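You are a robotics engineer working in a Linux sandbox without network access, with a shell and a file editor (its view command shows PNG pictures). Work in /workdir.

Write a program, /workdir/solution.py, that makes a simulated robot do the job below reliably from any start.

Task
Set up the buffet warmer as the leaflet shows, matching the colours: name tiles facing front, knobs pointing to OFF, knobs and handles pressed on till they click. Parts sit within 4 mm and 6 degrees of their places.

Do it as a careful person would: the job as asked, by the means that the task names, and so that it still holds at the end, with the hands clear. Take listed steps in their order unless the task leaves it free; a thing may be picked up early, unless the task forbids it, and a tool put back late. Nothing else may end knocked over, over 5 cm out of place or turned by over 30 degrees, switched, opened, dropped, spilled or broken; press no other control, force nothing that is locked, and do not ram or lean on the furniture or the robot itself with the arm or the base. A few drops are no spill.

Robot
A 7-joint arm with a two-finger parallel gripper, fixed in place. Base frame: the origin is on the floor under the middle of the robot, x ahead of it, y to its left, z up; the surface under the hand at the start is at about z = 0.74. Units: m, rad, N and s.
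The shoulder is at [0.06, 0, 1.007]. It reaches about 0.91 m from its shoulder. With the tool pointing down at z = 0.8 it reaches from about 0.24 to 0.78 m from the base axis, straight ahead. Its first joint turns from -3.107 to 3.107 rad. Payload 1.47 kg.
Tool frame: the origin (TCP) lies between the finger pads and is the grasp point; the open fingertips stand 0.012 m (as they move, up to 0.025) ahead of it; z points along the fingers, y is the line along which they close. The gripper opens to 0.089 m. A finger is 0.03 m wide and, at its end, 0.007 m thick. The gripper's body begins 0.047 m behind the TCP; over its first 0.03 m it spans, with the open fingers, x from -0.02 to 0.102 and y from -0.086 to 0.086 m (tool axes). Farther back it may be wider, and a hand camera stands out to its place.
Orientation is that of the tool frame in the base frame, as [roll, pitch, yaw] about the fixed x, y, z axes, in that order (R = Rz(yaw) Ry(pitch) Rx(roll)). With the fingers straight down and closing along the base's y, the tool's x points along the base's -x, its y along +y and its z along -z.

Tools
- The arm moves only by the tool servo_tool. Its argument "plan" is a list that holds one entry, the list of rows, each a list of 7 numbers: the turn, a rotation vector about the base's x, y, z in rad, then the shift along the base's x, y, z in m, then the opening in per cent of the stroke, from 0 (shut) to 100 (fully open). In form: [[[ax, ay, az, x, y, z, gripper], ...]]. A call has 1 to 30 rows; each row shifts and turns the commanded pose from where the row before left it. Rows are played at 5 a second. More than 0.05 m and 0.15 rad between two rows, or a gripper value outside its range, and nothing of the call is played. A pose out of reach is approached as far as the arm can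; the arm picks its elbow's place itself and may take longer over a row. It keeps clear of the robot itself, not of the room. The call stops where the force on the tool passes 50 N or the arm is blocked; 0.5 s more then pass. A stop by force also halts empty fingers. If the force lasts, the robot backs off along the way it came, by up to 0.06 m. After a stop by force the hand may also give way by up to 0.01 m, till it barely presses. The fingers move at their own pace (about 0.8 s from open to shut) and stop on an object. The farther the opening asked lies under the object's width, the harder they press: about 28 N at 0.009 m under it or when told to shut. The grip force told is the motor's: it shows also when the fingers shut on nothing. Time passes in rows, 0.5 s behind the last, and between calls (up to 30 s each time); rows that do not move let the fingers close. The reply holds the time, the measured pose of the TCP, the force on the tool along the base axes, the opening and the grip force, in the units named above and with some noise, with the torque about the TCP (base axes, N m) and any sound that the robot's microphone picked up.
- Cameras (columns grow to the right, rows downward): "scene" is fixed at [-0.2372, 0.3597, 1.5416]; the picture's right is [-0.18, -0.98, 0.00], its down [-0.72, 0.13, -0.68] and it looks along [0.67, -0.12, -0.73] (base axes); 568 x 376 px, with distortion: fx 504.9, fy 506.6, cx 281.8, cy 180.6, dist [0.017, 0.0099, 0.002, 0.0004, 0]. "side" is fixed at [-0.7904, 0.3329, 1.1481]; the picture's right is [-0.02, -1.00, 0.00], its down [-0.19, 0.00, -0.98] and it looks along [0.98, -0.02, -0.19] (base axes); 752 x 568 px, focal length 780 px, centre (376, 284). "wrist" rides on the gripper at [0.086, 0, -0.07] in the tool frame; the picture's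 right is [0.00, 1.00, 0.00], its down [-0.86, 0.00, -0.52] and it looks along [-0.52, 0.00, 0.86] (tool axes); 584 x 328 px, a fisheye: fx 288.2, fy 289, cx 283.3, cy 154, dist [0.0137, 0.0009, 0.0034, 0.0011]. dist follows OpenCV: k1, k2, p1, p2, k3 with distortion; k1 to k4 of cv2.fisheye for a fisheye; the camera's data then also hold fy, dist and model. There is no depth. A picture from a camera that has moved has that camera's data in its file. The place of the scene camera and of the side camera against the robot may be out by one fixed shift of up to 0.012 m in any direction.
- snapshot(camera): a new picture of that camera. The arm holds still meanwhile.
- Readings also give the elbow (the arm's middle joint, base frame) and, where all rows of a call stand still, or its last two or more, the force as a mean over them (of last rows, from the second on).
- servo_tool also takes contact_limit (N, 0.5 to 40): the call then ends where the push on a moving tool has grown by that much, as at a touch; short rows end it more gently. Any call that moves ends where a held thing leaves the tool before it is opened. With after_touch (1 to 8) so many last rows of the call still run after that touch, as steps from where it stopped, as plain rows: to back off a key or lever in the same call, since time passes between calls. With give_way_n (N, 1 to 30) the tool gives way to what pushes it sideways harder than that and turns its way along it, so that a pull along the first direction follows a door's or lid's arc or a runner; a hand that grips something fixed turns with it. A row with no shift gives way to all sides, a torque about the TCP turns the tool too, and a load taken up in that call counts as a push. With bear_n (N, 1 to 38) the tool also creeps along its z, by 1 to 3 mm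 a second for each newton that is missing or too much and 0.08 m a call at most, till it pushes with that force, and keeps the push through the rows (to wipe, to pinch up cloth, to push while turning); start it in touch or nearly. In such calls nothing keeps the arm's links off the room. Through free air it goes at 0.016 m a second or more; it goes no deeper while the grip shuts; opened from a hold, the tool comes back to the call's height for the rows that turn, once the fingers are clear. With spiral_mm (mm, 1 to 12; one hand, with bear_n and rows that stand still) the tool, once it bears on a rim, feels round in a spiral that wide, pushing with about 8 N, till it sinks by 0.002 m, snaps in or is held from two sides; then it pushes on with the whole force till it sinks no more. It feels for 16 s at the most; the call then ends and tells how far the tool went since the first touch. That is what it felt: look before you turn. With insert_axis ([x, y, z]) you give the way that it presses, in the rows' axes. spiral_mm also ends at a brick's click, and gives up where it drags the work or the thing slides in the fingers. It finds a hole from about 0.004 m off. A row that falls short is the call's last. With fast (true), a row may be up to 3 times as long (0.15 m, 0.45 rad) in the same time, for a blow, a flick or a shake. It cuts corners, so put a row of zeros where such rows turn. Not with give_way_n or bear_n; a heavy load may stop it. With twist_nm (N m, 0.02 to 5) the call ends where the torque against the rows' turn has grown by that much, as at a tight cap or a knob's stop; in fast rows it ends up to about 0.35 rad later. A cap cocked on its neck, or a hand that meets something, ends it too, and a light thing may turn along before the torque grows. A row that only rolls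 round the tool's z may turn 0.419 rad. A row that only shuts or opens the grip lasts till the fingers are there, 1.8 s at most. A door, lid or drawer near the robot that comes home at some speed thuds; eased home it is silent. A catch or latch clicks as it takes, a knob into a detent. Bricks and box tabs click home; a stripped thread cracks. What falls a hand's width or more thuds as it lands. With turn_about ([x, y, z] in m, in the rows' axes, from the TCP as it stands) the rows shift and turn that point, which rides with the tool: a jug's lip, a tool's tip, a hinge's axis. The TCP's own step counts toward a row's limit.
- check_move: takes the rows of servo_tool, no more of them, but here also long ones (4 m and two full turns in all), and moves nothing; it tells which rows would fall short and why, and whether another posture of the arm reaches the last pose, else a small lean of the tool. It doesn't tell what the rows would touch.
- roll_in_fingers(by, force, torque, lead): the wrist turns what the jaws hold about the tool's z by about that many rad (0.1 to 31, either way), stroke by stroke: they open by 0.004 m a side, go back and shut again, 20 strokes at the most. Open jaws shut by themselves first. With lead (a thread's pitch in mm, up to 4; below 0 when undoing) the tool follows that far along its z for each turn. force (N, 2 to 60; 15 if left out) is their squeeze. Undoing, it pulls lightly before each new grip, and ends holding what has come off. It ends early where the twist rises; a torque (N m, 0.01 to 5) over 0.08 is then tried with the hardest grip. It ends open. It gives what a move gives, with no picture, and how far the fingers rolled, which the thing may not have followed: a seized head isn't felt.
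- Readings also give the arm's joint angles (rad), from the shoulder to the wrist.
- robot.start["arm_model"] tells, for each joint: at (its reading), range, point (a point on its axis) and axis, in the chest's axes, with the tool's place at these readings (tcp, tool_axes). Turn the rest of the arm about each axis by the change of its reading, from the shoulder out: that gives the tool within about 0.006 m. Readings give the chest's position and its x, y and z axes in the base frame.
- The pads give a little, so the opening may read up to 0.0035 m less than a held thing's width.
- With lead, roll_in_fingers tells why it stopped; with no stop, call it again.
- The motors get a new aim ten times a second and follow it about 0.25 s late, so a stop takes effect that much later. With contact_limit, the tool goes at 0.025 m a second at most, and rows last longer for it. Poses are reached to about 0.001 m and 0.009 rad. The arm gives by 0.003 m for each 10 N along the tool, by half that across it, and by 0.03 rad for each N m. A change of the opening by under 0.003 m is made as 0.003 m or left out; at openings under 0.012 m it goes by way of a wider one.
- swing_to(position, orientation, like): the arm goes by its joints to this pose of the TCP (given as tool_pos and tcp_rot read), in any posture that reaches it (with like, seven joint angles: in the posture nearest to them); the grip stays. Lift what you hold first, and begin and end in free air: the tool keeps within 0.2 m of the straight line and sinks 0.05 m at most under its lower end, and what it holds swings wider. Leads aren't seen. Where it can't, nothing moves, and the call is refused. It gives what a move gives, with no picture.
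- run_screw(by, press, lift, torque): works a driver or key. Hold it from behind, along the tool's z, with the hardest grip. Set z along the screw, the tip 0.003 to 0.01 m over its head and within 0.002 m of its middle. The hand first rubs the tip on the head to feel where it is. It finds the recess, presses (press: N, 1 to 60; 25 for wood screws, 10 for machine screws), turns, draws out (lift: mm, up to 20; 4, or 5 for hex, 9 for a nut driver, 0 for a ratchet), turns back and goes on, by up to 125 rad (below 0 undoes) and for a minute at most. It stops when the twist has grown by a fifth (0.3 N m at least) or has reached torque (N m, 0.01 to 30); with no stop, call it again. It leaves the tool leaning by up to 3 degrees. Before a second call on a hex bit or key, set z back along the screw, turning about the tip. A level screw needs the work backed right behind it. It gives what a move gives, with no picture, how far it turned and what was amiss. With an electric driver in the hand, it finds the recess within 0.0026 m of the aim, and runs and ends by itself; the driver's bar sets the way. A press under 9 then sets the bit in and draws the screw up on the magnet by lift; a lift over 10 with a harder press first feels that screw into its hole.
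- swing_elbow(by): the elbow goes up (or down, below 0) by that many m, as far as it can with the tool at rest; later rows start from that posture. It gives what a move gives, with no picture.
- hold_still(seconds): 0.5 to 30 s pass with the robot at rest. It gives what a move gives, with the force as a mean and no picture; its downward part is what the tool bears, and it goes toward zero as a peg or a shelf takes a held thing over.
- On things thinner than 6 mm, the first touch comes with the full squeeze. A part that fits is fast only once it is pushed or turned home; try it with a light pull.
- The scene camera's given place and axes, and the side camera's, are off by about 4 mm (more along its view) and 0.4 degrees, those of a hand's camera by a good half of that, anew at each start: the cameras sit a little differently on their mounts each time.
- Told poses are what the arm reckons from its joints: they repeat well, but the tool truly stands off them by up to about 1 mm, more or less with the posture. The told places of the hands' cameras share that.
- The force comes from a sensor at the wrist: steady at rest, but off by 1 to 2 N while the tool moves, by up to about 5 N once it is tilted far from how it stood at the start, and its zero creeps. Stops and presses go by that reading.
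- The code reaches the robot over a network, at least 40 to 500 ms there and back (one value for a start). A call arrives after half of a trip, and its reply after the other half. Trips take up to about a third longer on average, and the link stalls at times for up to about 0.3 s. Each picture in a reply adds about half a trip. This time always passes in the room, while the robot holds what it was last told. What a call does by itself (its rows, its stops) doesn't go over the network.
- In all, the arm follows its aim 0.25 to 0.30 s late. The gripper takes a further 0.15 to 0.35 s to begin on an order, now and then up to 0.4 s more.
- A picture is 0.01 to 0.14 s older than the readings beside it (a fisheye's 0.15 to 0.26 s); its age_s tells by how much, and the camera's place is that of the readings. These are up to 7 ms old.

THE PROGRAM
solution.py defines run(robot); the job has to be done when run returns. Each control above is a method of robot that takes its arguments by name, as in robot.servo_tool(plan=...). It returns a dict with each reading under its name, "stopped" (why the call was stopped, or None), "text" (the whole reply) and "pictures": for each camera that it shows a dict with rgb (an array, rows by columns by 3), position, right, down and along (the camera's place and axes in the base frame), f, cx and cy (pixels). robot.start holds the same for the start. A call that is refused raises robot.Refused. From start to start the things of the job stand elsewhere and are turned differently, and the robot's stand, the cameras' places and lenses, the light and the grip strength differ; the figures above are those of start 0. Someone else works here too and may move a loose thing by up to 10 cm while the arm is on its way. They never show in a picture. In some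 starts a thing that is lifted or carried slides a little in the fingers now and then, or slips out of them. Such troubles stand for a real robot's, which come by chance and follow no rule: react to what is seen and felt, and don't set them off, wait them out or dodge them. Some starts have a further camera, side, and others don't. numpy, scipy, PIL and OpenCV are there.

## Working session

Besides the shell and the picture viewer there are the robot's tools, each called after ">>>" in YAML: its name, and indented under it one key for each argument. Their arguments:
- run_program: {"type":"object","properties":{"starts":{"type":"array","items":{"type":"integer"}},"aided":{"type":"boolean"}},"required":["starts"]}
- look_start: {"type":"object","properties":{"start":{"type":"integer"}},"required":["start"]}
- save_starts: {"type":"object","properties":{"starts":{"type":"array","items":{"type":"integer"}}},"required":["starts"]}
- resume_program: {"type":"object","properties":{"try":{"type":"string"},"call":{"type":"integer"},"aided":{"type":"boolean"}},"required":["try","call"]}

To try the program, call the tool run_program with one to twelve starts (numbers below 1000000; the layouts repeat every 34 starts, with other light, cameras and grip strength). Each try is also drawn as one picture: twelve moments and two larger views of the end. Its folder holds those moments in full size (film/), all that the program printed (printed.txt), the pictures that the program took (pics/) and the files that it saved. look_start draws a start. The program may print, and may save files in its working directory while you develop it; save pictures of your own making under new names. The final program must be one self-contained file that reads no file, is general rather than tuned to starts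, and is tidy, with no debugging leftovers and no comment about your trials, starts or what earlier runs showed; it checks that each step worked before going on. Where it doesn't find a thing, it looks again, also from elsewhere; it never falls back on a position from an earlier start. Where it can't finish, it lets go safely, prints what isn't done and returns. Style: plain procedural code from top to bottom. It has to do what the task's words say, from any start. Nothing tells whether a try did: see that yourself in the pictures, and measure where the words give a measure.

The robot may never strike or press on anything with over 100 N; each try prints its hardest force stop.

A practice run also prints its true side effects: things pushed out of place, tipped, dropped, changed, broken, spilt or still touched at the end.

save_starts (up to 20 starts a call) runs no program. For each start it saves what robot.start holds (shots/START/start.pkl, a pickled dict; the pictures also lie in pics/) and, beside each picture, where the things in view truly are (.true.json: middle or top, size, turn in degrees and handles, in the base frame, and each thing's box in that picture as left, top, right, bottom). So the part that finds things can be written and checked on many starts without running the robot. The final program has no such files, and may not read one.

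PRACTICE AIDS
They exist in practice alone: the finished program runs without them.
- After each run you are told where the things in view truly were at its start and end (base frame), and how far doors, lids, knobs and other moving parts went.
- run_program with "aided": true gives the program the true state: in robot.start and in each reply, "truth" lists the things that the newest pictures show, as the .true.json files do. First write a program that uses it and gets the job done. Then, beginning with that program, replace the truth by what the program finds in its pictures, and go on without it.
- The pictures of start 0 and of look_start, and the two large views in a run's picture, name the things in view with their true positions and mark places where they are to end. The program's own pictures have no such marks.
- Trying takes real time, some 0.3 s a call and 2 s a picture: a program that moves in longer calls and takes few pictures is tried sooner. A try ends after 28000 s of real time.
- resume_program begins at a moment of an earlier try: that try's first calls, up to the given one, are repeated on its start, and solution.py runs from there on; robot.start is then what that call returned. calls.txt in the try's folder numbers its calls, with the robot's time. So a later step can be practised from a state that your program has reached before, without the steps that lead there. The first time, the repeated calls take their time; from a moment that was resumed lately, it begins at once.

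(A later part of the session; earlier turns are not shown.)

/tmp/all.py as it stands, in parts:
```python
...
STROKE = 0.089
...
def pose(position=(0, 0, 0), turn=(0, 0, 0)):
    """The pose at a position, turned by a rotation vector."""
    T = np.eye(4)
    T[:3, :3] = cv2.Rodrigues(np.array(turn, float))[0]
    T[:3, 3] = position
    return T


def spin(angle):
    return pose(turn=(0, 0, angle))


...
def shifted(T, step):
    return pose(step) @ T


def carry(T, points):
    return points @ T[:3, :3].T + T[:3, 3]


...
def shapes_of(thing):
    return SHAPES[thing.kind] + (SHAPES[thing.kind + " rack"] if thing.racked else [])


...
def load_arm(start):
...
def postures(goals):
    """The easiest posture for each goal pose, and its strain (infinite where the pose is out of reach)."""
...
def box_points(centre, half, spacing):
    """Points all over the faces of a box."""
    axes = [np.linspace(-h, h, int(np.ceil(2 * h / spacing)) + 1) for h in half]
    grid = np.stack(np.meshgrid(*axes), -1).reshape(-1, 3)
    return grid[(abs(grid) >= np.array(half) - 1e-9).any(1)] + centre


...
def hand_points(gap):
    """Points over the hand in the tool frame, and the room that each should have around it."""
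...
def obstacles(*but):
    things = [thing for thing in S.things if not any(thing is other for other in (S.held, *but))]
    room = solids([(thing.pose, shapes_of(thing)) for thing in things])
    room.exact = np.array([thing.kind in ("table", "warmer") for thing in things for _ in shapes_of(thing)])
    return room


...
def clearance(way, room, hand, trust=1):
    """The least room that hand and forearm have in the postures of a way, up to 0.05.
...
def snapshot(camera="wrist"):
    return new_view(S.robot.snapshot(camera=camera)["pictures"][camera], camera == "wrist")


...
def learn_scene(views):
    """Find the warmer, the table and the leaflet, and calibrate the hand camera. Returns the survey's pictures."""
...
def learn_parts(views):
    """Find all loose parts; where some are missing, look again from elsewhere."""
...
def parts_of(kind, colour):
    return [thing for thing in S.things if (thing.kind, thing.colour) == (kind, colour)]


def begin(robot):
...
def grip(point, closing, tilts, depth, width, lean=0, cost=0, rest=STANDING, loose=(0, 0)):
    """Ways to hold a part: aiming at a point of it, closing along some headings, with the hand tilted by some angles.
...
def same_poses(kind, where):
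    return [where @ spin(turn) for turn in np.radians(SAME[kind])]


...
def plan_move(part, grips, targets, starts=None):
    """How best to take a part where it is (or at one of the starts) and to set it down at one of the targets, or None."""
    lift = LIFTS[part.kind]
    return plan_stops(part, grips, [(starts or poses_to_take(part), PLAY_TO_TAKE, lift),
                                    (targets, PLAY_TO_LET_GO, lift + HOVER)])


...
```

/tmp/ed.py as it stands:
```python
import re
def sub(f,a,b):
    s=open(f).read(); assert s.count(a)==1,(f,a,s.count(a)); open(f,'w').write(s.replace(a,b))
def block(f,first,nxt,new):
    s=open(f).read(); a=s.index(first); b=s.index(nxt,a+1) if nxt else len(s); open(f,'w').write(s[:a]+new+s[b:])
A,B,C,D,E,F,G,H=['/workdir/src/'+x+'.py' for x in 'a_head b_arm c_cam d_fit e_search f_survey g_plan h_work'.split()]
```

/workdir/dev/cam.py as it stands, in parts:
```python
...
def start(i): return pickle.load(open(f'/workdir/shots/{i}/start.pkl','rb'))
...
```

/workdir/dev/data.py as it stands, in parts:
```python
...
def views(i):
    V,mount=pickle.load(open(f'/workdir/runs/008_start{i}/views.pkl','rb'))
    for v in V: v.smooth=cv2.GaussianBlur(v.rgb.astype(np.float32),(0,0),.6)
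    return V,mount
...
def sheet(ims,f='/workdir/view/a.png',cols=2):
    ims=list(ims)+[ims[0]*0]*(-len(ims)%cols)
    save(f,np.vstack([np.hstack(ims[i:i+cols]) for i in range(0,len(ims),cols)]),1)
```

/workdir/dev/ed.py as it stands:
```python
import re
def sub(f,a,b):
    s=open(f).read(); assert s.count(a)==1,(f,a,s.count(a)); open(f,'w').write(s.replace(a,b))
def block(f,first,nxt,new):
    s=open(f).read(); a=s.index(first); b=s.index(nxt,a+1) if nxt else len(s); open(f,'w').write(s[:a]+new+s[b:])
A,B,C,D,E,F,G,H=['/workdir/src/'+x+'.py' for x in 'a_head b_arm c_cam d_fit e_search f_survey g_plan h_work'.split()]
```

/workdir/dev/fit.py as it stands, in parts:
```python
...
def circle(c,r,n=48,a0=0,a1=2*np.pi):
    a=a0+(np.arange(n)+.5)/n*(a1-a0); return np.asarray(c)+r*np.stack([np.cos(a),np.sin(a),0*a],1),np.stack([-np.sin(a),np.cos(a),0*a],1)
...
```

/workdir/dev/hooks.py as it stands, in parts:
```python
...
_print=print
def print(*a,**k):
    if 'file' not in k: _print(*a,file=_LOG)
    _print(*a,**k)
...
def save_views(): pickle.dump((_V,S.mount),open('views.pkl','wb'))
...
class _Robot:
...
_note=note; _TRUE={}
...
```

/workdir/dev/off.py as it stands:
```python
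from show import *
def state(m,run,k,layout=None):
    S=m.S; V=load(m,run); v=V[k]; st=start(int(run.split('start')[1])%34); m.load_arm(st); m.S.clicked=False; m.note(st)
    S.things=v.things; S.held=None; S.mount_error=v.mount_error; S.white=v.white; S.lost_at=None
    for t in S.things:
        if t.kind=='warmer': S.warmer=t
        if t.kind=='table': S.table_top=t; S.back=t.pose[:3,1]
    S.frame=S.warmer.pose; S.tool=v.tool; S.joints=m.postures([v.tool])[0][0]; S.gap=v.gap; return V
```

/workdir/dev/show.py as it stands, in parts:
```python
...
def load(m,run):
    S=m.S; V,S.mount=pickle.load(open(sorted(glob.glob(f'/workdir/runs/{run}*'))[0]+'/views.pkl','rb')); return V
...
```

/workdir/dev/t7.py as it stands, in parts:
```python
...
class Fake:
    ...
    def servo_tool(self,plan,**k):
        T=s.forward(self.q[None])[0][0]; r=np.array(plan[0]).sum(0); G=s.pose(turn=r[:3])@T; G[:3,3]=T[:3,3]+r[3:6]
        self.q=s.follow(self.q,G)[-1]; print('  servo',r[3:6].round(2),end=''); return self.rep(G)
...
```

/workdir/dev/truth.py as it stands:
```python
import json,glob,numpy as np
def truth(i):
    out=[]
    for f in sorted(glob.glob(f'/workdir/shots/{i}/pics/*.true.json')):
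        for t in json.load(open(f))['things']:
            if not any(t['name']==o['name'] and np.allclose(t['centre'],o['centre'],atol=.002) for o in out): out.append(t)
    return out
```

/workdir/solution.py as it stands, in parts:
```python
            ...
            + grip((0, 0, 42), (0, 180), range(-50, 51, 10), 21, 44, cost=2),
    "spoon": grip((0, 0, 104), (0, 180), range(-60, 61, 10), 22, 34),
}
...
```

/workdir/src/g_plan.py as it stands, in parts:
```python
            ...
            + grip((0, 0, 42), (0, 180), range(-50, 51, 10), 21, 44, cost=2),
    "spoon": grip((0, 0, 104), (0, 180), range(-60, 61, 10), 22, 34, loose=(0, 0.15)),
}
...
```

```bash
cd /workdir && ls runs | tr '\n' ' '; echo; ls runs/*start11/views.pkl runs/*start16/views.pkl runs/*start22/views.pkl; cat dev/show.py | head -40; cat dev/data.py; head -30 runs/016_start3/log.txt | cut -c1-220; head -20 runs/016_start3/calls.txt
```

```text
002_start1 004_start1 005_start1 006_start19 007_start0 008_start11 008_start12 008_start2 008_start22 008_start23 008_start27 008_start3 008_start5 008_start6 008_start7 009_start14 009_start16 009_start2 009_start20 009_start27 009_start6 010_start7 011_start7 012_start7 013_start2 013_start27 013_start3 013_start41 013_start47 013_start6 015_start12 015_start15 015_start17 015_start19 015_start2 015_start20 015_start27 015_start3 015_start30 015_start41 015_start47 015_start6 016_start12 016_start15 016_start17 016_start19 016_start2 016_start20 016_start27 016_start3 016_start30 016_start41 016_start47 016_start6 017_start30 018_start30 019_start20 
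runs/008_start11/views.pkl
runs/008_start22/views.pkl
runs/009_start16/views.pkl
# show.py run views... [-s scale] [-c cols] [-z] : pictures with fitted outlines (z: crop about the fitted thing)
from data import *
import argparse
ap=argparse.ArgumentParser(); ap.add_argument('run'); ap.add_argument('v',type=int,nargs='*'); ap.add_argument('-s',type=float,default=.9); ap.add_argument('-c',type=int,default=3); ap.add_argument('-z',type=int,default=0); ap.add_argument('-n',action='store_true')
def load(m,run):
    S=m.S; V,S.mount=pickle.load(open(sorted(glob.glob(f'/workdir/runs/{run}*'))[0]+'/views.pkl','rb')); return V
def ready(m,v):
    m.S.white=v.white; m.S.mount_error=v.mount_error; m.S.things=v.things; return m.prepared(v)
if __name__=='__main__':
    a=ap.parse_args(); m=lib(); V=load(m,a.run); ims=[]
    for k in a.v:
        v=ready(m,V[k]); T=[]
        for kind,col,P0,P in v.fits:
            c=[t for t in v.things if t.kind==kind and t.colour==col]
            t=min(c,key=lambda t:np.linalg.norm(t.pose[:3,3]-P0[:3,3])) if c else m.new_thing(kind,P,col)
            if v.held and v.held[0]==kind: 
                h=[x for x in v.things if getattr(x,'is_held',0)]; t=h[0] if h else t
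            t.pose=P
            if not any(t is x for x in T): T.append(t)
        im=overlay(m,v,[] if a.n else T,a.s)
        if a.z:
            c=m.project(v,m.carry(T[0].pose,m.part_points(T[0].kind)).mean(0)) if T else np.array([283,200])
            o=(np.clip(c-a.z/2,0,[584-a.z,328-a.z])*a.s).astype(int); n=int(a.z*a.s)-1; im=im[o[1]:o[1]+n,o[0]:o[0]+n].copy()
        cv2.putText(im,str(k),(3,14),0,.5,(255,255,0),1); ims.append(im)
    sheet(ims,cols=a.c)
import sys,time,pickle,glob; sys.path.insert(0,'/workdir'); sys.path.insert(0,'/workdir/dev')
import numpy as np, cv2
from truth import truth
from cam import start, save
np.set_printoptions(precision=2,suppress=True,linewidth=170)
IDS=[2,3,5,6,7,11,12,22,23,27]
def lib():
    import types; m=types.ModuleType('s')
    exec(compile(''.join(open(f).read() for f in sorted(glob.glob('/workdir/src/*.py'))),'/tmp/all.py','exec'),m.__dict__)
    open('/tmp/all.py','w').write(''.join(open(f).read() for f in sorted(glob.glob('/workdir/src/*.py'))))
    return m
def views(i):
    V,mount=pickle.load(open(f'/workdir/runs/008_start{i}/views.pkl','rb'))
    for v in V: v.smooth=cv2.GaussianBlur(v.rgb.astype(np.float32),(0,0),.6)
    return V,mount
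def setup(m,i):
    """state + prepared views of data set i"""
    S=m.S; V,mount=views(i); st=start(i); m.S.clicked=False; m.note(st); m.load_arm(st); S.mount=mount; S.mount_error=np.eye(4); S.white=None; S.things=[]; S.held=None; S.table=.74
    S.white=m.new_view(st['pictures']['wrist'],True).white
    for v in V: v.tool=v.told@np.linalg.inv(mount); m.prepared(v)
    return V
KINDS=dict(warmer='warmer',lid='lid',crock='crock',tile='tile',spoon='spoon',knob='knob')
def true_things(m,T):
    out=[]
    for t in T:
        k=[k for k in KINDS if k in t['name']][0]; c=t['name'].split()[0]
        P=m.pose(list(t['centre'][:2])+[t['foot_top_z'][0]],(0,0,np.radians(t['yaw'])))
        if k=='warmer': P=P@m.pose((0,.0225,0))
        out.append(m.new_thing(k,P,c if c in m.COLOURS else None)); out[-1].racked=k in('tile','spoon') and P[2,3]>.748
    return out
def overlay(m,v,things,sc=1.5,g=.6):
    im=cv2.resize((255*np.clip(v.rgb/v.white/2.0,0,1)**g).astype(np.uint8),None,fx=sc,fy=sc,interpolation=cv2.INTER_CUBIC)
    for t in things:
        if t.kind not in m.LOOKS: continue
        oth=[o for o in m.S.things if o is not t and o.kind not in ('table','wall','unseen')]
        for paint,p,o in m.silhouette(t,v,m.occluders(t)):
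            for u,w in (m.project(v,m.carry(t.pose,p))+.5)*sc-.5: cv2.circle(im,(int(round(u)),int(round(w))),1 if sc>2.5 else 0,(0,255,255),-1)
    return im
def sheet(ims,f='/workdir/view/a.png',cols=2):
    ims=list(ims)+[ims[0]*0]*(-len(ims)%cols)
    save(f,np.vstack([np.hstack(ims[i:i+cols]) for i in range(0,len(ims),cols)]),1)
t63 known warmer:0.00 table:0.00 leaflet:0.00 crock:0.53 crock:0.72 crock:0.74 lid:1.29 lid:1.28 lid:1.26 spoon:1.15 spoon:1.09 spoon:1.08 tile:1.02 tile:1.07 tile:1.20 handle:1.10 handle:1.07 knob:1.32 knob:1.11 knob:0.
    v11 fit handle 0.57 d [-0.2  1.6  0. ] t [ 0.  0. -0.] [  49.3 -173.3    0. ] r[  0.    0.  170.5] [56.9 56.4 56.6]
      shows 0.39
t101 TAKE handle None cost 0.2 w17 grip z [ 0.  0. -1.] x [-1.  0. -0.] at [  49.3 -173.3    0. ] r[  0.    0.  170.5] [ 0.5  0.2 -0.   2.2  0.   0.8  1.5]
    v12 fit handle 0.52 d [-0.2 -1.6  0. ] t [ 0.  0. -0.] [  49.2 -174.9    0. ] r[  0.    0.  170.5] [52.2 52.4 52.1]
      shows 0.31
    t120 play {} asked [0. 0. 0.] went [ 0.3  0.  -0.1] F [ 0.1 -0.2  0.1] gap 17.5 |  
    v13 fit handle 0.36 d [-0.1  0.  -0.2] t [-0.  0. -0.] in hand
      slid [-0.1 -0.  -0.2]
    v13 fit warmer 0.93 d [ 0.5 -0.2  0.2] t [ 0.  0. -0.] [-0.  0.  0.] r[0. 0. 0.]
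      above 0.2 F [0.2 0.  0.9] off [0.5 0. ]
    t140 play {'bear_n': 8, 'insert_axis': [0, 0, -1]} asked [0. 0. 0.] went [-0.1  1.   0.2] F [-0.7 -1.1  7.5] gap 17.5 |  
    t142 play {'bear_n': 13, 'insert_axis': [0, 0, -1]} asked [-0.1 -0.2  0. ] went [ 0.1  0.2 -0.1] F [-2.5 -3.6 13.2] gap 17.5 |  
    t144 play {'bear_n': 17, 'insert_axis': [0, 0, -1]} asked [-0.4 -0.5  0. ] went [ 0.  -0.7 -1.4] F [-2.2 -4.  15.7] gap 17.5 |  heard: snap
    v14 SITS handle None True 0.55 [0.3 0.6 0.2] [-0.  -0.2 -0.2]
    v15 fit handle 0.56 d [-0.4 -0.2  0. ] t [ 0.  0. -0.] [ 184.3 -216.6    9.4] r[  30.2 -109.9 -109.9] [56.4 53.6 56.5]
      shows 0.64
    v16 fit handle 0.60 d [0.6 0.7 0. ] t [-0.   0.   0.1] [ 184.8 -215.8    9.4] r[  30.3 -109.9 -109.9] [59.5 59.4 58.1]
      shows 0.58
t160 TAKE handle None cost 2.6 w16 grip z [-0. -1. -0.] x [ 1. -0.  0.] at [ 184.8 -215.8    9.4] r[  30.3 -109.9 -109.9] [ 0.1  0.3  0.2  2.1 -0.1  0.8 -2.5]
    v17 fit handle 0.62 d [0.4 0.5 0. ] t [0.  0.  0.1] [ 185.2 -215.3    9.4] r[  30.4 -109.8 -109.8] [62.2 61.8 61.9]
      shows 0.63
    t178 play {} asked [0. 0. 0.] went [0. 0. 0.] F [0.3 0.1 0.2] gap 16.3 |  
    v18 fit handle 0.33 d [ 0.1 -0.   0. ] t [ 0.  0. -0.] in hand
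      slid [ 0.1 -0.   0. ]
      above -0.8 F [ 0.1 -0.1  0.7] off [0.4 0.1]
    v19 fit handle 0.44 d [0.5 0.5 0. ] t [ 0.   0.  -0.1] [40.   0.5 85.5] r[69.3 69.2 69.2] [44.1 43.9 43.9]
      shows 0.48
t205 TAKE handle None cost 5.4 w18 grip z [-0.  -0.9 -0.4] x [-0.  -0.4  0.9] at [40.   0.5 85.5] r[69.3 69.2 69.2] [0.3 0.7 0.1 1.2 0.4 1.4 1.1]
    v20 fit handle 0.37 d [0. 0. 0.] t [ 0.   0.  -0.2] [40.   0.5 85.5] r[69.4 69.1 69.1] [37.4 37.3 36.9]
1 9.4 s servo_tool
2 9.6 s snapshot
3 13.2 s servo_tool
4 13.4 s snapshot
5 17.2 s swing_to
6 19.1 s servo_tool
7 19.3 s snapshot
8 22.9 s swing_to
9 24.8 s servo_tool
10 25.0 s snapshot
11 27.2 s servo_tool
12 27.4 s snapshot
13 31.7 s swing_to
14 32.8 s servo_tool
15 33.0 s snapshot
16 36.2 s swing_to
17 37.3 s servo_tool
18 37.5 s snapshot
19 41.7 s servo_tool
20 41.9 s snapshot
```

```bash
cd /workdir && cat dev/t27.py dev/mshow.py; sed -n 30,60p runs/016_start3/log.txt | cut -c1-200
```

```text
# survey on stored views
from ev import *
for run in sys.argv[1:]:
    i=int(run.split('start')[-1]); V=load(m,run); TT=true_things(m,truth(i%34)); t0=time.time()
    k0=[k for k,v in enumerate(V) if any(t.kind=='leaflet' for t in v.things)][0]
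    sv=[ready(m,v) for v in V[k0-9:k0+2]]; S.things=[t for t in V[k0].things]; S.held=None
    w=S.warmer=[t for t in S.things if t.kind=='warmer'][0]; S.table_top=[t for t in S.things if t.kind=='table'][0]
    for t in S.things: t.pose[2,3]=.74
    S.mount_error=np.eye(4); m.fit(w,sv,(.005,.005,0,0,0,.02),(6,3,2),calibrate=True); s=m.fit(w,sv,(.005,.005,0,0,0,.02),(4,2,2),calibrate=True)
    area=m.new_area(S.table_top.pose,(.63,.25),sv); ok=m.find_missing(area); out=[]
    for t in S.things[4:]:
        c=[u for u in TT if u.kind==t.kind and u.colour==t.colour]
        e=min([np.linalg.norm(u.pose[:3,3]-t.pose[:3,3]) for u in c]+[9]) if c else 0
        out.append('%s%.2f/%.0f'%(t.kind[0],t.merit,e*1e3))
    # best false merits: search again with everything known
    fal=[]
    for kind,col,n in m.PARTS:
        best=0
        for rest,turns in m.RESTS[kind]:
            tried=0
            for where,score in m.candidates(kind,col,area,rest,turns):
                p=m.new_thing(kind,where,col); p.racked=rest is m.RACKED
                if m.overlaps(p) or (col and m.colour_of(p,sv)!=col): continue
                best=max(best,score+m.fit(p,sv,(.005,.005,0,0,0,.1*(turns[1]>0)),(4,3,2))); tried+=1
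                if tried==3: break
        fal.append('%s%.2f'%(kind[0],best))
    print(i,ok,'w%.2f'%s,' '.join(out),'\n    false',' '.join(fal),'%.0fs'%(time.time()-t0))
# mshow.py zoom scale cols run:v,v run:v,v ... (n prefix: no outline)
from show import *
m=lib(); z,sc,cols=int(sys.argv[1]),float(sys.argv[2]),int(sys.argv[3]); ims=[]
for arg in sys.argv[4:]:
    run,vs=arg.split(':'); V=load(m,run)
    for k in vs.split(','):
        bare=k[0]=='n'; k=int(k.lstrip('n')); v=ready(m,V[k]); T=[]
        for kind,col,P0,P in v.fits:
            c=[t for t in v.things if t.kind==kind and t.colour==col]
            h=[x for x in c if x.is_held]
            t=h[0] if h else min(c,key=lambda t:np.linalg.norm(t.pose[:3,3]-P0[:3,3])) if c else m.new_thing(kind,P,col)
            t.pose=P
            if not any(t is x for x in T): T.append(t)
        im=overlay(m,v,[] if bare else T,sc)
        if z:
            c=m.project(v,m.carry(T[0].pose,m.part_points(T[0].kind)).mean(0)) if T else np.array([283,200])
            o=(np.clip(c-z/2,0,[584-z,328-z])*sc).astype(int); n=int(z*sc)-1; im=im[o[1]:o[1]+n,o[0]:o[0]+n].copy()
        cv2.putText(im,run.split('start')[-1]+':%d'%k,(3,14),0,.5,(255,255,0),1); ims.append(im)
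sheet(ims,cols=cols)
    v20 fit handle 0.37 d [0. 0. 0.] t [ 0.   0.  -0.2] [40.   0.5 85.5] r[69.4 69.1 69.1] [37.4 37.3 36.9]
      shows 0.40
    t219 play {} asked [0. 0. 0.] went [0.1 0.  0.1] F [0.  1.  0.6] gap 19.9 |  
    v21 fit handle 0.30 d [-0.1  0.   0. ] t [-0.  0. -0.] in hand
      slid [-0.1 -0.   0. ]
      above -2.5 F [ 2.6 -1.4 -0.6] off [ 0.1 -0. ]
    v22 fit handle 0.00 d [ 0.1 -0.1  0. ] t [-0.   0.  -0.5] [62.6 -0.1 76. ] r[ 0.   0.  72.3] [0.  1.4 0.1]
      shows 0.02
a handle: it is not where it was
t394 known warmer:0.00 table:0.00 leaflet:0.00 crock:0.53 crock:0.72 crock:0.74 lid:1.29 lid:1.28 lid:1.26 spoon:1.15 spoon:1.09 spoon:1.08 tile:1.02 tile:1.07 tile:1.20 handle:1.07 knob:1.32 knob:1.1
a handle: it was not found
a handle: it was not found
a handle: it was not found
a handle: it was not found
```

```bash
cd /workdir && python - <<'E'
import sys; sys.path.insert(0,'/workdir/dev')
from ed import *
sub(G,", 22, 34, loose=(0, 0.15)),",", 22, 34),")
E
cat > dev/run_survey2.py <<'E'

def run(robot):
    try:
        _print(os.getcwd(), os.path.exists('/workdir/runs/016_start3/views.pkl'))
        learn_parts(learn_scene(begin(_Robot(robot)))); snapshot()
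    finally: save_views()
E
./mk dev/run_survey2.py
```

```text
(no output)
```

>>> run_program:
  starts: [11,16,22]

```text
start 11: the program ran to its end; ended at 89 s after 27 calls; force stops 0; side effects: none; picture: runs/020_start11/film.png
truly, at the start (base frame, m): buffet warmer middle [0.608, 0.322, 0.783], turned -48.0 degrees; yellow crock middle [0.28, 0.472, 0.778], turned -88.0 degrees; crock lid middle [0.624, -0.052, 0.763], turned 57.0 degrees; yellow name tile middle [0.384, 0.136, 0.774], turned -47.0 degrees; yellow buffet spoon middle [0.526, 0.013, 0.816], turned -46.0 degrees; red crock middle [0.427, 0.613, 0.778], turned -165.0 degrees; crock lid middle [0.815, -0.124, 0.763], turned 13.0 degrees; red name tile middle [0.281, 0.246, 0.774], turned -47.0 degrees; red buffet spoon middle [0.484, 0.056, 0.816], turned -46.0 degrees; green crock middle [0.179, 0.365, 0.778], turned -127.0 degrees; crock lid middle [0.75, 0.0, 0.763], turned 45.0 degrees; green name tile middle [0.332, 0.191, 0.774], turned -47.0 degrees; green buffet spoon middle [0.442, 0.099, 0.816], turned -46.0 degrees; white heat knob middle [0.308, 0.321, 0.75], turned -27.0 degrees; white heat knob middle [0.39, 0.309, 0.75], turned -42.0 degrees; white heat knob middle [0.453, 0.252, 0.75], turned 17.0 degrees
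truly, at the end (base frame, m): buffet warmer middle [0.608, 0.322, 0.783], turned -48.0 degrees; yellow crock middle [0.28, 0.472, 0.778], turned -88.0 degrees; crock lid middle [0.624, -0.052, 0.763], turned 57.0 degrees; yellow name tile middle [0.384, 0.136, 0.774], turned -47.0 degrees; yellow buffet spoon middle [0.526, 0.013, 0.816], turned -46.0 degrees; red crock middle [0.427, 0.613, 0.778], turned -165.0 degrees; crock lid middle [0.815, -0.124, 0.763], turned 13.0 degrees; red name tile middle [0.281, 0.246, 0.774], turned -47.0 degrees; red buffet spoon middle [0.484, 0.056, 0.816], turned -46.0 degrees; green crock middle [0.179, 0.365, 0.778], turned -127.0 degrees; crock lid middle [0.75, 0.0, 0.763], turned 45.0 degrees; green name tile middle [0.332, 0.191, 0.774], turned -47.0 degrees; green buffet spoon middle [0.442, 0.099, 0.816], turned -46.0 degrees; white heat knob middle [0.308, 0.321, 0.75], turned -27.0 degrees; white heat knob middle [0.39, 0.309, 0.75], turned -42.0 degrees; white heat knob middle [0.453, 0.252, 0.75], turned 17.0 degrees
/workdir/runs/020_start11 True

start 16: the program ran to its end; ended at 85 s after 28 calls; force stops 0; side effects: none; picture: runs/020_start16/film.png
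truly, at the start (base frame, m): buffet warmer middle [0.635, 0.284, 0.783], turned -47.0 degrees; yellow crock middle [0.359, 0.522, 0.778], turned 49.0 degrees; crock lid middle [0.655, -0.085, 0.763], turned 37.0 degrees; yellow name tile middle [0.421, 0.128, 0.774], turned -44.0 degrees; yellow buffet spoon middle [0.561, -0.028, 0.816], turned -41.0 degrees; red crock middle [0.464, 0.584, 0.778], turned 137.0 degrees; crock lid middle [0.879, -0.189, 0.763], turned -80.0 degrees; red name tile middle [0.312, 0.232, 0.774], turned -44.0 degrees; red buffet spoon middle [0.516, 0.012, 0.816], turned -41.0 degrees; green crock middle [0.266, 0.355, 0.778], turned -151.0 degrees; crock lid middle [0.785, -0.036, 0.763], turned 45.0 degrees; green name tile middle [0.366, 0.18, 0.774], turned -44.0 degrees; green buffet spoon middle [0.471, 0.052, 0.816], turned -41.0 degrees; white heat knob middle [0.38, 0.327, 0.75], turned -14.0 degrees; white heat knob middle [0.394, 0.257, 0.75], turned -89.0 degrees; white heat knob middle [0.451, 0.201, 0.75], turned 52.0 degrees
truly, at the end (base frame, m): buffet warmer middle [0.635, 0.284, 0.783], turned -47.0 degrees; yellow crock middle [0.359, 0.522, 0.778], turned 49.0 degrees; crock lid middle [0.655, -0.085, 0.763], turned 37.0 degrees; yellow name tile middle [0.421, 0.128, 0.774], turned -44.0 degrees; yellow buffet spoon middle [0.561, -0.028, 0.816], turned -41.0 degrees; red crock middle [0.464, 0.584, 0.778], turned 137.0 degrees; crock lid middle [0.879, -0.189, 0.763], turned -80.0 degrees; red name tile middle [0.312, 0.232, 0.774], turned -44.0 degrees; red buffet spoon middle [0.516, 0.012, 0.816], turned -41.0 degrees; green crock middle [0.266, 0.355, 0.778], turned -151.0 degrees; crock lid middle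 [0.785, -0.036, 0.763], turned 45.0 degrees; green name tile middle [0.366, 0.18, 0.774], turned -44.0 degrees; green buffet spoon middle [0.471, 0.052, 0.816], turned -41.0 degrees; white heat knob middle [0.38, 0.327, 0.75], turned -14.0 degrees; white heat knob middle [0.394, 0.257, 0.75], turned -89.0 degrees; white heat knob middle [0.451, 0.201, 0.75], turned 52.0 degrees
/workdir/runs/020_start16 True

start 22: the program ran to its end; ended at 86 s after 27 calls; force stops 0; side effects: none; picture: runs/020_start22/film.png
truly, at the start (base frame, m): buffet warmer middle [0.604, 0.264, 0.783], turned -43.0 degrees; yellow crock middle [0.301, 0.448, 0.778], turned 58.0 degrees; crock lid middle [0.617, -0.11, 0.763], turned 39.0 degrees; yellow name tile middle [0.373, 0.09, 0.774], turned -42.0 degrees; yellow buffet spoon middle [0.52, -0.069, 0.816], turned -44.0 degrees; red crock middle [0.41, 0.534, 0.778], turned 56.0 degrees; crock lid middle [0.749, -0.23, 0.763], turned -32.0 degrees; red name tile middle [0.261, 0.19, 0.774], turned -42.0 degrees; red buffet spoon middle [0.477, -0.027, 0.816], turned -44.0 degrees; green crock middle [0.174, 0.371, 0.778], turned -85.0 degrees; crock lid middle [0.716, -0.035, 0.763], turned -45.0 degrees; green name tile middle [0.317, 0.14, 0.774], turned -42.0 degrees; green buffet spoon middle [0.434, 0.014, 0.816], turned -44.0 degrees; white heat knob middle [0.314, 0.267, 0.75], turned -41.0 degrees; white heat knob middle [0.346, 0.219, 0.75], turned -69.0 degrees; white heat knob middle [0.397, 0.174, 0.75], turned 121.0 degrees
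truly, at the end (base frame, m): buffet warmer middle [0.604, 0.264, 0.783], turned -43.0 degrees; yellow crock middle [0.301, 0.448, 0.778], turned 58.0 degrees; crock lid middle [0.617, -0.11, 0.763], turned 39.0 degrees; yellow name tile middle [0.373, 0.09, 0.774], turned -42.0 degrees; yellow buffet spoon middle [0.52, -0.069, 0.816], turned -44.0 degrees; red crock middle [0.41, 0.534, 0.778], turned 56.0 degrees; crock lid middle [0.749, -0.23, 0.763], turned -32.0 degrees; red name tile middle [0.261, 0.19, 0.774], turned -42.0 degrees; red buffet spoon middle [0.477, -0.027, 0.816], turned -44.0 degrees; green crock middle [0.174, 0.371, 0.778], turned -85.0 degrees; crock lid middle [0.716, -0.035, 0.763], turned -45.0 degrees; green name tile middle [0.317, 0.14, 0.774], turned -42.0 degrees; green buffet spoon middle [0.434, 0.014, 0.816], turned -44.0 degrees; white heat knob middle [0.314, 0.267, 0.75], turned -41.0 degrees; white heat knob middle [0.346, 0.219, 0.75], turned -69.0 degrees; white heat knob middle [0.397, 0.174, 0.75], turned 121.0 degrees
/workdir/runs/020_start22 True
```

```bash
cd /workdir/dev && cat > scenes.py <<'E'
from off import *
RUNS={3:'016_start3',6:'016_start6',11:'020_start11',12:'016_start12',16:'020_start16',19:'016_start19',22:'020_start22',17:'016_start17',2:'016_start2',15:'016_start15',20:'016_start20',27:'016_start27',30:'016_start30',7:'016_start41',13:'016_start47'}
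def scene(m,i):
    V=load(m,RUNS[i]); k=[k for k,v in enumerate(V) if len(v.things)>=19 and not any(t.kind=='unseen' for t in v.things)][0]
    state(m,RUNS[i],k); return V
def draw(m,sc=.42):
    S=m.S; im=np.full((int(640*sc),int(1400*sc),3),255,np.uint8); F=np.linalg.inv(S.table_top.pose)
    px=lambda p:((m.carry(F,p)[...,:2]*[1e3,-1e3]+[700,260])*sc).astype(np.int32)
    for t in S.things:
        for form,c,h in (m.shapes_of(t) if t.kind!='table' else [('box',(0,0,0),(619,235,0))]):
            p=m.box_points((0,0,0),h,6 if form=='disc' else 1e4)
            if form=='disc': p[:,:2]/=np.maximum(np.hypot(p[:,:1],p[:,1:2])/h[0],1)
            cv2.polylines(im,[cv2.convexHull(px(m.carry(t.pose,(p+c)/1e3)))],True,dict(handle=(255,0,0),spoon=(0,150,0)).get(t.kind,(0,0,0)),1)
    cv2.circle(im,tuple(map(int,px(S.shoulder))),4,(0,0,255),-1); return im
if __name__=='__main__':
    m=lib(); ims=[]
    for i in map(int,sys.argv[1:]):
        scene(m,i); ims.append(draw(m)); cv2.putText(ims[-1],str(i),(3,14),0,.5,(0,0,0),1)
    sheet(ims,cols=2)
E
python scenes.py 3 6 11 12 16 19 22 17
```

```text
(no output)
```

View /workdir/view/a.png

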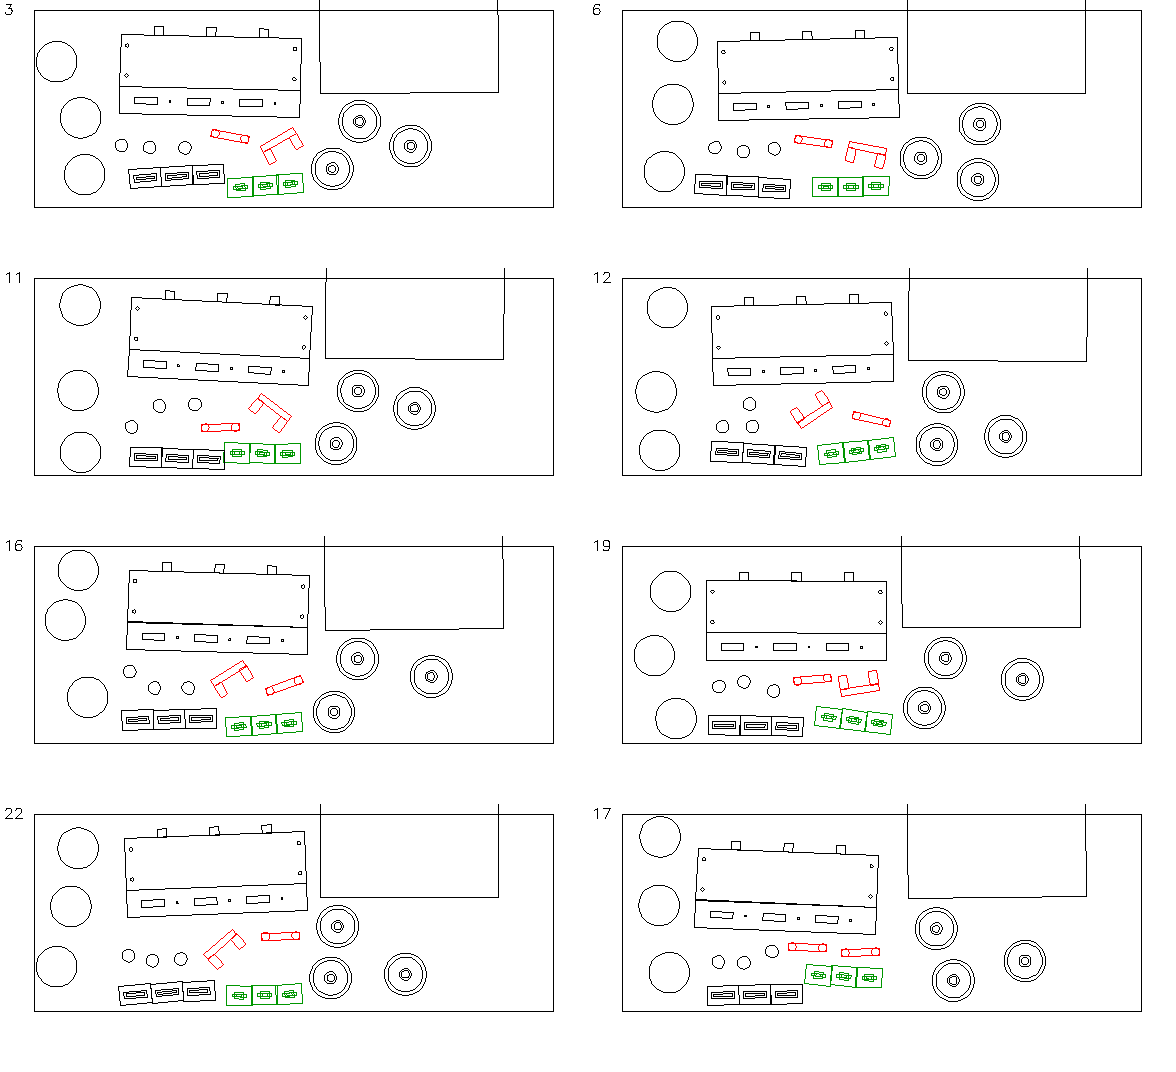

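```bash
cd /workdir/dev && cat > t46.py <<'E'
from scenes import *
m=lib(); S=m.S
def show(tag,p):
    if p is None: print('   ',tag,'none'); return
    X=np.linalg.inv(S.warmer.pose)@p.stations[1].tool
    room=m.obstacles(p.part)
    cl=[m.clearance(m.postures([s.tool])[0][0],room,m.hand_points(p.grip.width+pl))*1e3 for s,pl in zip(p.stations,(.012,.0055))]
    print('   ',tag,'cost %.1f'%p.cost,'at',X[:3,3]*1e3,'z',X[:3,2],'x',X[:3,0],'q',p.stations[1].back,'clear',np.array(cl))
for i in map(int,sys.argv[1:]):
    scene(m,i); W=S.warmer.pose; H=m.parts_of('handle',None); h=[t for t in H if t.pose[2,2]<.5][0]; up=[t for t in H if t is not h][0]
    print(i)
    seats=[W@m.pose((x,0,.076),(0,0,np.pi/2)) for x in (-.2,.2)]
    up.pose=seats[1]
    strip=[W@m.pose((x,-.051,.076),(0,0,a)) for x in (-.0625,.0625) for a in (0,np.pi)]
    show('strip',m.plan_move(h,m.BAR_GRIPS,strip))
    for lean in (.09,.17):
        show('strip lean %.2f'%lean,m.plan_move(h,m.BAR_GRIPS,[W@m.pose((x,-.051,.076),(-lean,0,0))@m.spin(a) for x in (-.0625,.0625) for a in (0,np.pi)]))
    for k in (0,1):
        up.pose=seats[1-k]; T=m.same_poses('handle',seats[k])
        show('bar direct %d'%k,m.plan_move(h,m.BAR_GRIPS,T))
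        T=[m.shifted(t,.007*m.UP) for t in T]
        show('leg direct %d'%k,m.plan_move(h,m.LEG_GRIPS,T))
        spots = [W @ m.pose((x, 0, 0.076), np.radians(turn) * m.UP)@m.ON_SIDE for x in (-0.0625, 0.0625) for turn in (90, 270)]
        show('leg via top %d'%k,m.plan_move(h,m.LEG_GRIPS,T,spots))
E
time python t46.py 3 6 11 12 16 19 22
```

```text
3
    strip none
    strip lean 0.09 none
    strip lean 0.17 none
    bar direct 0 none
    leg direct 0 none
    leg via top 0 cost 5.5 at [-178.1    36.    102.51] z [-0.91  0.   -0.42] x [-0.42  0.    0.91] q [ 0.39  1.08  0.23  0.99  0.88  1.5  -2.07] clear [2.49 1.93]
    bar direct 1 none
    leg direct 1 none
    leg via top 1 cost 5.6 at [178.1   36.   102.51] z [ 0.91 -0.   -0.42] x [ 0.42 -0.    0.91] q [ 0.95  0.98 -0.26  1.19 -0.98  1.26  2.06] clear [2.49 1.93]
6
    strip none
    strip lean 0.09 none
    strip lean 0.17 none
    bar direct 0 none
    leg direct 0 none
    leg via top 0 cost 6.6 at [-221.9   -36.    102.51] z [ 0.91 -0.   -0.42] x [0.42 0.   0.91] q [ 1.28  1.01 -0.2   1.1  -0.87  1.57  2.15] clear [2.49 1.93]
    bar direct 1 none
    leg direct 1 none
    leg via top 1 cost 7.1 at [178.1  -36.   102.51] z [ 0.91 -0.   -0.42] x [0.42 0.   0.91] q [ 0.7   0.96 -0.35  1.26 -1.09  0.93  2.  ] clear [2.49 1.93]
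11
    strip none
    strip lean 0.09 none
    strip lean 0.17 none
    bar direct 0 none
    leg direct 0 none
    leg via top 0 cost 5.6 at [-178.1   -36.    102.51] z [-0.91  0.   -0.42] x [-0.42  0.    0.91] q [ 0.24  0.91  0.19  1.27  0.88  1.54 -2.22] clear [2.49 1.93]
    bar direct 1 none
    leg direct 1 cost 5.6 at [178.1  -36.   102.51] z [ 0.91 -0.   -0.42] x [ 0.42 -0.    0.91] q [ 0.84  0.77 -0.25  1.54 -1.13  1.13  2.18] clear [2.49 1.93]
    leg via top 1 cost 5.6 at [178.1   36.   102.51] z [ 0.91 -0.   -0.42] x [ 0.42 -0.    0.91] q [ 0.83  1.05 -0.29  1.08 -0.98  1.2   1.99] clear [2.49 1.93]
12
    strip none
    strip lean 0.09 none
    strip lean 0.17 none
    bar direct 0 none
    leg direct 0 none
    leg via top 0 cost 5.2 at [-221.9   -36.    102.51] z [ 0.91  0.   -0.42] x [-0.42 -0.   -0.91] q [ 1.46  1.08 -0.18  0.96 -0.78  1.76 -0.95] clear [2.49 1.93]
    bar direct 1 none
    leg direct 1 none
    leg via top 1 cost 5.6 at [178.1   36.   102.51] z [ 0.91  0.   -0.42] x [ 0.42 -0.    0.91] q [ 0.87  0.97 -0.3   1.21 -1.03  1.13  2.03] clear [2.49 1.93]
16
    strip none
    strip lean 0.09 none
    strip lean 0.17 none
    bar direct 0 none
    leg direct 0 none
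    leg via top 0 cost 5.5 at [-221.9   -36.    102.51] z [ 0.91  0.   -0.42] x [ 0.42 -0.    0.91] q [ 1.36  1.06 -0.19  1.01 -0.8   1.71  2.19] clear [2.49 1.93]
    bar direct 1 none
    leg direct 1 none
    leg via top 1 cost 5.6 at [178.1   36.   102.51] z [ 0.91  0.   -0.42] x [ 0.42 -0.    0.91] q [ 0.77  1.04 -0.31  1.1  -1.    1.11  1.97] clear [2.49 1.93]
19
    strip none
    strip lean 0.09 none
    strip lean 0.17 none
    bar direct 0 none
    leg direct 0 none
    leg via top 0 cost 5.6 at [-178.1   -36.    102.51] z [-0.91  0.   -0.42] x [-0.42  0.    0.91] q [ 0.37  0.91  0.2   1.28  0.92  1.47 -2.19] clear [2.49 1.93]
    bar direct 1 none
    leg direct 1 none
    leg via top 1 cost 5.7 at [178.1  -36.   102.51] z [ 0.91 -0.   -0.42] x [ 0.42 -0.    0.91] q [ 0.97  0.82 -0.24  1.46 -1.07  1.21  2.17] clear [2.49 1.93]
22
    strip none
    strip lean 0.09 none
    strip lean 0.17 none
    bar direct 0 none
    leg direct 0 cost 5.4 at [-221.9    36.    102.51] z [ 0.91 -0.   -0.42] x [ 0.42 -0.    0.91] q [ 1.37  1.07 -0.2   0.99 -0.82  1.66  2.15] clear [2.49 1.93]
    leg via top 0 cost 5.4 at [-178.1    36.    102.51] z [-0.91  0.   -0.42] x [-0.42  0.    0.91] q [ 0.23  1.19  0.21  0.78  0.79  1.76 -2.11] clear [2.49 1.93]
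    bar direct 1 none
    leg direct 1 cost 5.7 at [178.1   36.   102.51] z [ 0.91 -0.   -0.42] x [ 0.42 -0.    0.91] q [ 0.81  0.86 -0.31  1.41 -1.13  1.    2.09] clear [2.49 1.93]
    leg via top 1 cost 5.7 at [178.1   36.   102.51] z [ 0.91 -0.   -0.42] x [ 0.42 -0.    0.91] q [ 0.81  0.86 -0.31  1.41 -1.13  1.    2.09] clear [2.49 1.93]
real	0m45.567s
user	0m43.747s
sys	0m0.651s
```

```bash
cd /workdir/dev && cat > t47.py <<'E'
from scenes import *
m=lib(); S=m.S
for i in map(int,sys.argv[1:]):
    scene(m,i); W=S.warmer.pose; H=m.parts_of('handle',None); h=[t for t in H if t.pose[2,2]<.5][0]; up=[t for t in H if t is not h][0]
    print(i,S.arm.low,S.arm.high)
    seats=[W@m.pose((x,0,.076),(0,0,np.pi/2)) for x in (-.2,.2)]
    up.pose=seats[1]; room=m.obstacles(h); hand=m.hand_points(.0215)
    for name,P in (('strip-',W@m.pose((-.0625,-.051,.076))),('strip+',W@m.pose((.0625,-.051,.076))),('left',seats[0])):
      for lean in (0,.17):
        G=[];tags=[]
        for a in (0,np.pi):
            for g in m.BAR_GRIPS:
                T=P@m.pose(turn=(-lean if name!='left' else lean,0,0))@m.spin(a)@g.tool
                if (T[:3,2]@P[:3,1]>0)==(name!='left'): G.append(T)
        q,c=m.postures(G)
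        k=np.argsort(c)[:3]
        print(name,lean,[('%.1f'%c[j],'%.0f'%(m.clearance(q[j],room,hand)*1e3),(np.linalg.inv(W)@G[j])[:3,2].round(1).tolist()) for j in k],q[k[0]])
E
time python t47.py 3 6 12
```

```text
3 [-2.97 -1.94 -2.97  0.62 -2.   -1.58 -2.97] [2.97 1.98 2.97 3.08 2.   3.03 2.97]
strip- 0 [('7.4', '-60', [-0.5, 0.9, 0.0]), ('inf', '-42', [-0.5, 0.9, -0.0]), ('inf', '-22', [-0.2, 1.0, -0.0])] [ 0.43  1.02 -0.07  2.06 -0.89 -1.58 -1.48]
strip- 0.17 [('6.0', '-31', [-0.3, 0.9, -0.2]), ('6.0', '-6', [-0.2, 1.0, -0.2]), ('6.0', '-6', [-0.2, 1.0, -0.2])] [ 0.49  0.84 -0.04  2.27 -0.66 -1.41 -1.47]
strip+ 0 [('2.5', '-43', [-0.5, 0.9, -0.0]), ('4.1', '-30', [-0.3, 0.9, -0.0]), ('6.7', '-35', [0.0, 1.0, -0.0])] [-0.08  0.63  0.21  2.14  1.89  1.32 -1.25]
strip+ 0.17 [('2.4', '-33', [-0.5, 0.9, -0.1]), ('5.5', '-38', [-0.0, 1.0, -0.2]), ('5.6', '-32', [0.5, 0.9, -0.1])] [ 0.01  0.54  0.17  2.14  1.87  1.17 -1.06]
left 0 [('0.6', '-14', [0.9, 0.3, -0.0]), ('0.7', '-14', [0.9, 0.5, 0.0]), ('1.0', '-14', [0.9, 0.3, -0.0])] [ 1.57  1.22 -0.31  1.07 -1.12  1.66  0.67]
left 0.17 [('0.5', '6', [0.9, 0.3, -0.2]), ('0.7', '2', [0.9, 0.5, -0.1]), ('1.0', '6', [0.9, 0.3, -0.2])] [ 1.54  1.09 -0.28  1.19 -1.07  1.55  0.73]
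6 [-2.97 -1.94 -2.97  0.62 -2.   -1.58 -2.97] [2.97 1.98 2.97 3.08 2.   3.03 2.97]
strip- 0 [('1.7', '-41', [-0.5, 0.9, -0.0]), ('3.1', '-31', [-0.3, 0.9, -0.0]), ('4.7', '-36', [0.0, 1.0, -0.0])] [-0.16  0.8   0.3   1.84  1.73  1.24 -1.1 ]
strip- 0.17 [('1.4', '-26', [-0.5, 0.9, -0.1]), ('2.9', '-31', [-0.3, 0.9, -0.2]), ('2.9', '-31', [-0.3, 0.9, -0.2])] [-0.1   0.72  0.27  1.84  1.68  1.11 -0.92]
strip+ 0 [('1.0', '-30', [-0.5, 0.9, -0.0]), ('1.4', '-30', [-0.3, 0.9, -0.0]), ('2.9', '-27', [-0.2, 1.0, -0.0])] [-0.33  1.04  0.37  1.43  1.45  1.26 -0.87]
strip+ 0.17 [('0.9', '-11', [-0.5, 0.9, -0.1]), ('1.2', '-31', [-0.3, 0.9, -0.2]), ('2.4', '-23', [-0.2, 1.0, -0.2])] [-0.28  0.96  0.34  1.44  1.39  1.15 -0.69]
left 0 [('0.7', '-14', [1.0, 0.2, -0.0]), ('0.9', '-14', [0.9, 0.3, -0.0]), ('1.1', '-14', [1.0, 0.2, -0.0])] [ 1.3   1.17 -0.33  1.17 -1.22  1.51  0.71]
left 0.17 [('0.6', '2', [1.0, 0.2, -0.2]), ('0.8', '1', [0.9, 0.3, -0.2]), ('0.9', '-1', [1.0, -0.0, -0.2])] [ 1.26  1.05 -0.3   1.26 -1.16  1.4   0.71]
12 [-2.97 -1.94 -2.97  0.62 -2.   -1.58 -2.97] [2.97 1.98 2.97 3.08 2.   3.03 2.97]
strip- 0 [('3.0', '-45', [-0.5, 0.9, -0.0]), ('7.2', '-43', [-0.3, 0.9, -0.0]), ('inf', '4', [-0.2, 1.0, -0.0])] [ 0.05  0.58  0.19  2.22  1.96  1.33 -1.3 ]
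strip- 0.17 [('2.8', '-27', [-0.5, 0.9, -0.1]), ('5.9', '-27', [-0.2, 1.0, -0.2]), ('5.9', '-23', [0.0, 1.0, -0.2])] [ 0.14  0.49  0.15  2.22  1.95  1.17 -1.1 ]
strip+ 0 [('1.4', '-41', [-0.5, 0.9, -0.0]), ('2.8', '-25', [-0.3, 0.9, -0.0]), ('5.0', '-39', [-0.2, 1.0, -0.0])] [-0.21  0.74  0.26  1.94  1.69  1.32 -1.13]
strip+ 0.17 [('1.2', '-28', [-0.5, 0.9, -0.1]), ('2.6', '-21', [-0.3, 0.9, -0.2]), ('3.3', '-35', [-0.5, 0.9, -0.1])] [-0.14  0.66  0.23  1.94  1.65  1.19 -0.95]
left 0 [('0.6', '-3', [1.0, 0.2, -0.0]), ('0.7', '-9', [0.9, 0.3, -0.0]), ('0.9', '-14', [0.9, 0.5, 0.0])] [ 1.49  1.2  -0.3   1.11 -1.11  1.69  0.7 ]
left 0.17 [('0.5', '3', [1.0, 0.2, -0.2]), ('0.7', '10', [0.9, 0.3, -0.2]), ('0.9', '5', [0.9, 0.5, -0.1])] [ 1.45  1.06 -0.27  1.23 -1.05  1.57  0.72]
real	0m4.996s
user	0m4.629s
sys	0m0.408s
```

```bash
cd /workdir && cat >> dev/hooks.py <<'E'
def restore(robot,run,k):
    """state of the program at view k of a run"""
    V,mount=pickle.load(open('/workdir/runs/%s/views.pkl'%run,'rb')); v=V[k]
    st=pickle.load(open('/workdir/shots/%d/start.pkl'%(int(run.split('start')[1])%34),'rb'))
    S.robot=_Robot(robot); S.clicked=False; S.held=None; S.lost_at=None; load_arm(robot.start if 'arm_model' in robot.start else st)
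    S.mount,S.mount_error,S.white,S.things=mount,v.mount_error,v.white,v.things
    S.opening=0 if v.held else 100*min(v.gap/STROKE,1)
    for t in S.things:
        if t.kind=='warmer': S.warmer=t
        if t.kind=='table': S.table_top=t; S.back=t.pose[:3,1]
        if t.kind=='leaflet': S.leaflet=t
        if t.is_held: S.held=t
        del t.is_held
    S.frame=S.warmer.pose@spin(np.pi*(S.warmer.pose[:2,1]@S.warmer.pose[:2,3]<0))
    if v.held:
        S.in_hand=S.as_gripped=v.held[1]; S.grip=SimpleNamespace(tool=np.linalg.inv(S.in_hand),width=v.gap,cost=0,loose=(0,0)); S.taken_from=None; S.from_rack=False
    r=_note(S.robot.servo_tool(plan=[[[0.]*6+[S.opening]]])); S.reply=r
    return v
E
cat > dev/callof.py <<'E'
import sys
L=[l.split() for l in open('/workdir/runs/%s/calls.txt'%sys.argv[1])]; s=[l for l in L if 'snapshot' in l[3]]
for k in sys.argv[2:]: print(k,s[int(k)])
E
grep -n -A9 "TAKE spoon yellow" runs/016_start27/log.txt | cut -c1-150; python dev/callof.py 016_start27 62 63 64 65 66 67 68 69 70 71 72
cat runs/016_*/log.txt | grep -A4 TAKE | grep -E "TAKE|play \{\}" | awk '/TAKE/{k=$3" "$7} /play/{for(i=1;i<=NF;i++) if($i=="gap") print k,$(i+1)}' | sort | awk '{a[$1" "$2]=a[$1" "$2]" "$3} END{for(k in a) print k,a[k]}'
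```

```text
231:t974 TAKE spoon yellow cost 3.2 w34 grip z [ 0.   0.2 -1. ] x [-0.  -1.  -0.2] at [ 231.4 -283.8   11.9] r[0.  0.  1.3] [ 0.1 -0.5 -0.   2.7  0.1 
232-    v68 fit spoon 0.80 d [ 0.1 -0.   0. ] t [0.  0.  0.1] [ 231.5 -283.8   11.9] r[0.  0.  1.4]
233-      shows 0.82
234-    t998 play {} asked [0. 0. 0.] went [0.  0.  0.1] F [0.3 0.2 0.5] gap 33.6 |  
235-    v69 fit spoon 0.74 d [-0.2  0.  -0.3] t [-0.  0. -0.] in hand
236-      slid [-0.2  0.  -0.3]
237-      TRUE in hand-est [-1.4 -0.1  0.4] yaw 0.1 tilt 0
238-    v69 fit warmer 0.86 d [-0.7  0.7 -0. ] t [ 0.  0. -0.] [0. 0. 0.] r[0. 0. 0.]
239-      above 0.6 F [ 0.5 -0.1  1. ] off [-0.1  0.5]
240-    t1029 play {'bear_n': 5, 'insert_axis': [0, 0, -1]} asked [0. 0. 0.] went [ 0.2  0.3 -0.1] F [-0.1 -1.1  4.6] gap 33.6 |  
62 ['421', '915.8', 's', 'snapshot']
63 ['426', '923.8', 's', 'snapshot']
64 ['429', '931.3', 's', 'snapshot']
65 ['439', '949.2', 's', 'snapshot']
66 ['446', '964.0', 's', 'snapshot']
67 ['452', '974.6', 's', 'snapshot']
68 ['457', '988.0', 's', 'snapshot']
69 ['469', '1015.2', 's', 'snapshot']
70 ['477', '1033.6', 's', 'snapshot']
71 ['483', '1044.0', 's', 'snapshot']
72 ['488', '1057.6', 's', 'snapshot']
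handle w18  19.5 19.6 19.9 20.0 20.0 20.0
tile w6  6.0 6.0 6.0 6.0 6.0 6.0 6.0 6.0 6.0 6.0 6.0 6.1 6.1 6.1 6.1 6.1 6.1 6.1 6.1 6.1
crock w7  7.1 7.5 7.5 7.5 7.5 7.5 7.6 7.6 7.6 7.6 7.6 7.6 7.7 7.7 7.7 7.7 7.7 8.0 8.0 8.0 8.8
knob w30  0.0 29.5 29.6 29.6 29.6 29.6 29.6 29.6 29.6 29.6 29.6 29.6 29.9 29.9 29.9 30.0 30.0 30.0 30.0 30.0 30.0 30.0
spoon w34  33.3 33.5 33.5 33.5 33.6 33.6 33.6 33.6 33.6 33.6 33.6 33.6 33.6 33.7 33.7 33.7 33.7
handle w16  15.9 16.1 16.1 16.3 16.3
lid w29  29.1 29.2 29.3 29.5 29.5 29.6 29.6 29.6 29.6 29.6 29.6 29.6 29.6 29.6 29.6 29.6 29.6 29.6 29.6 29.6 29.6 29.6
handle w17  0.0 17.5 17.5 17.6 17.6 17.6 17.7 17.7 17.9 17.9 18.0 18.0 18.0 18.0 18.0 18.0 18.0 18.0 18.0 18.1 21.2
```

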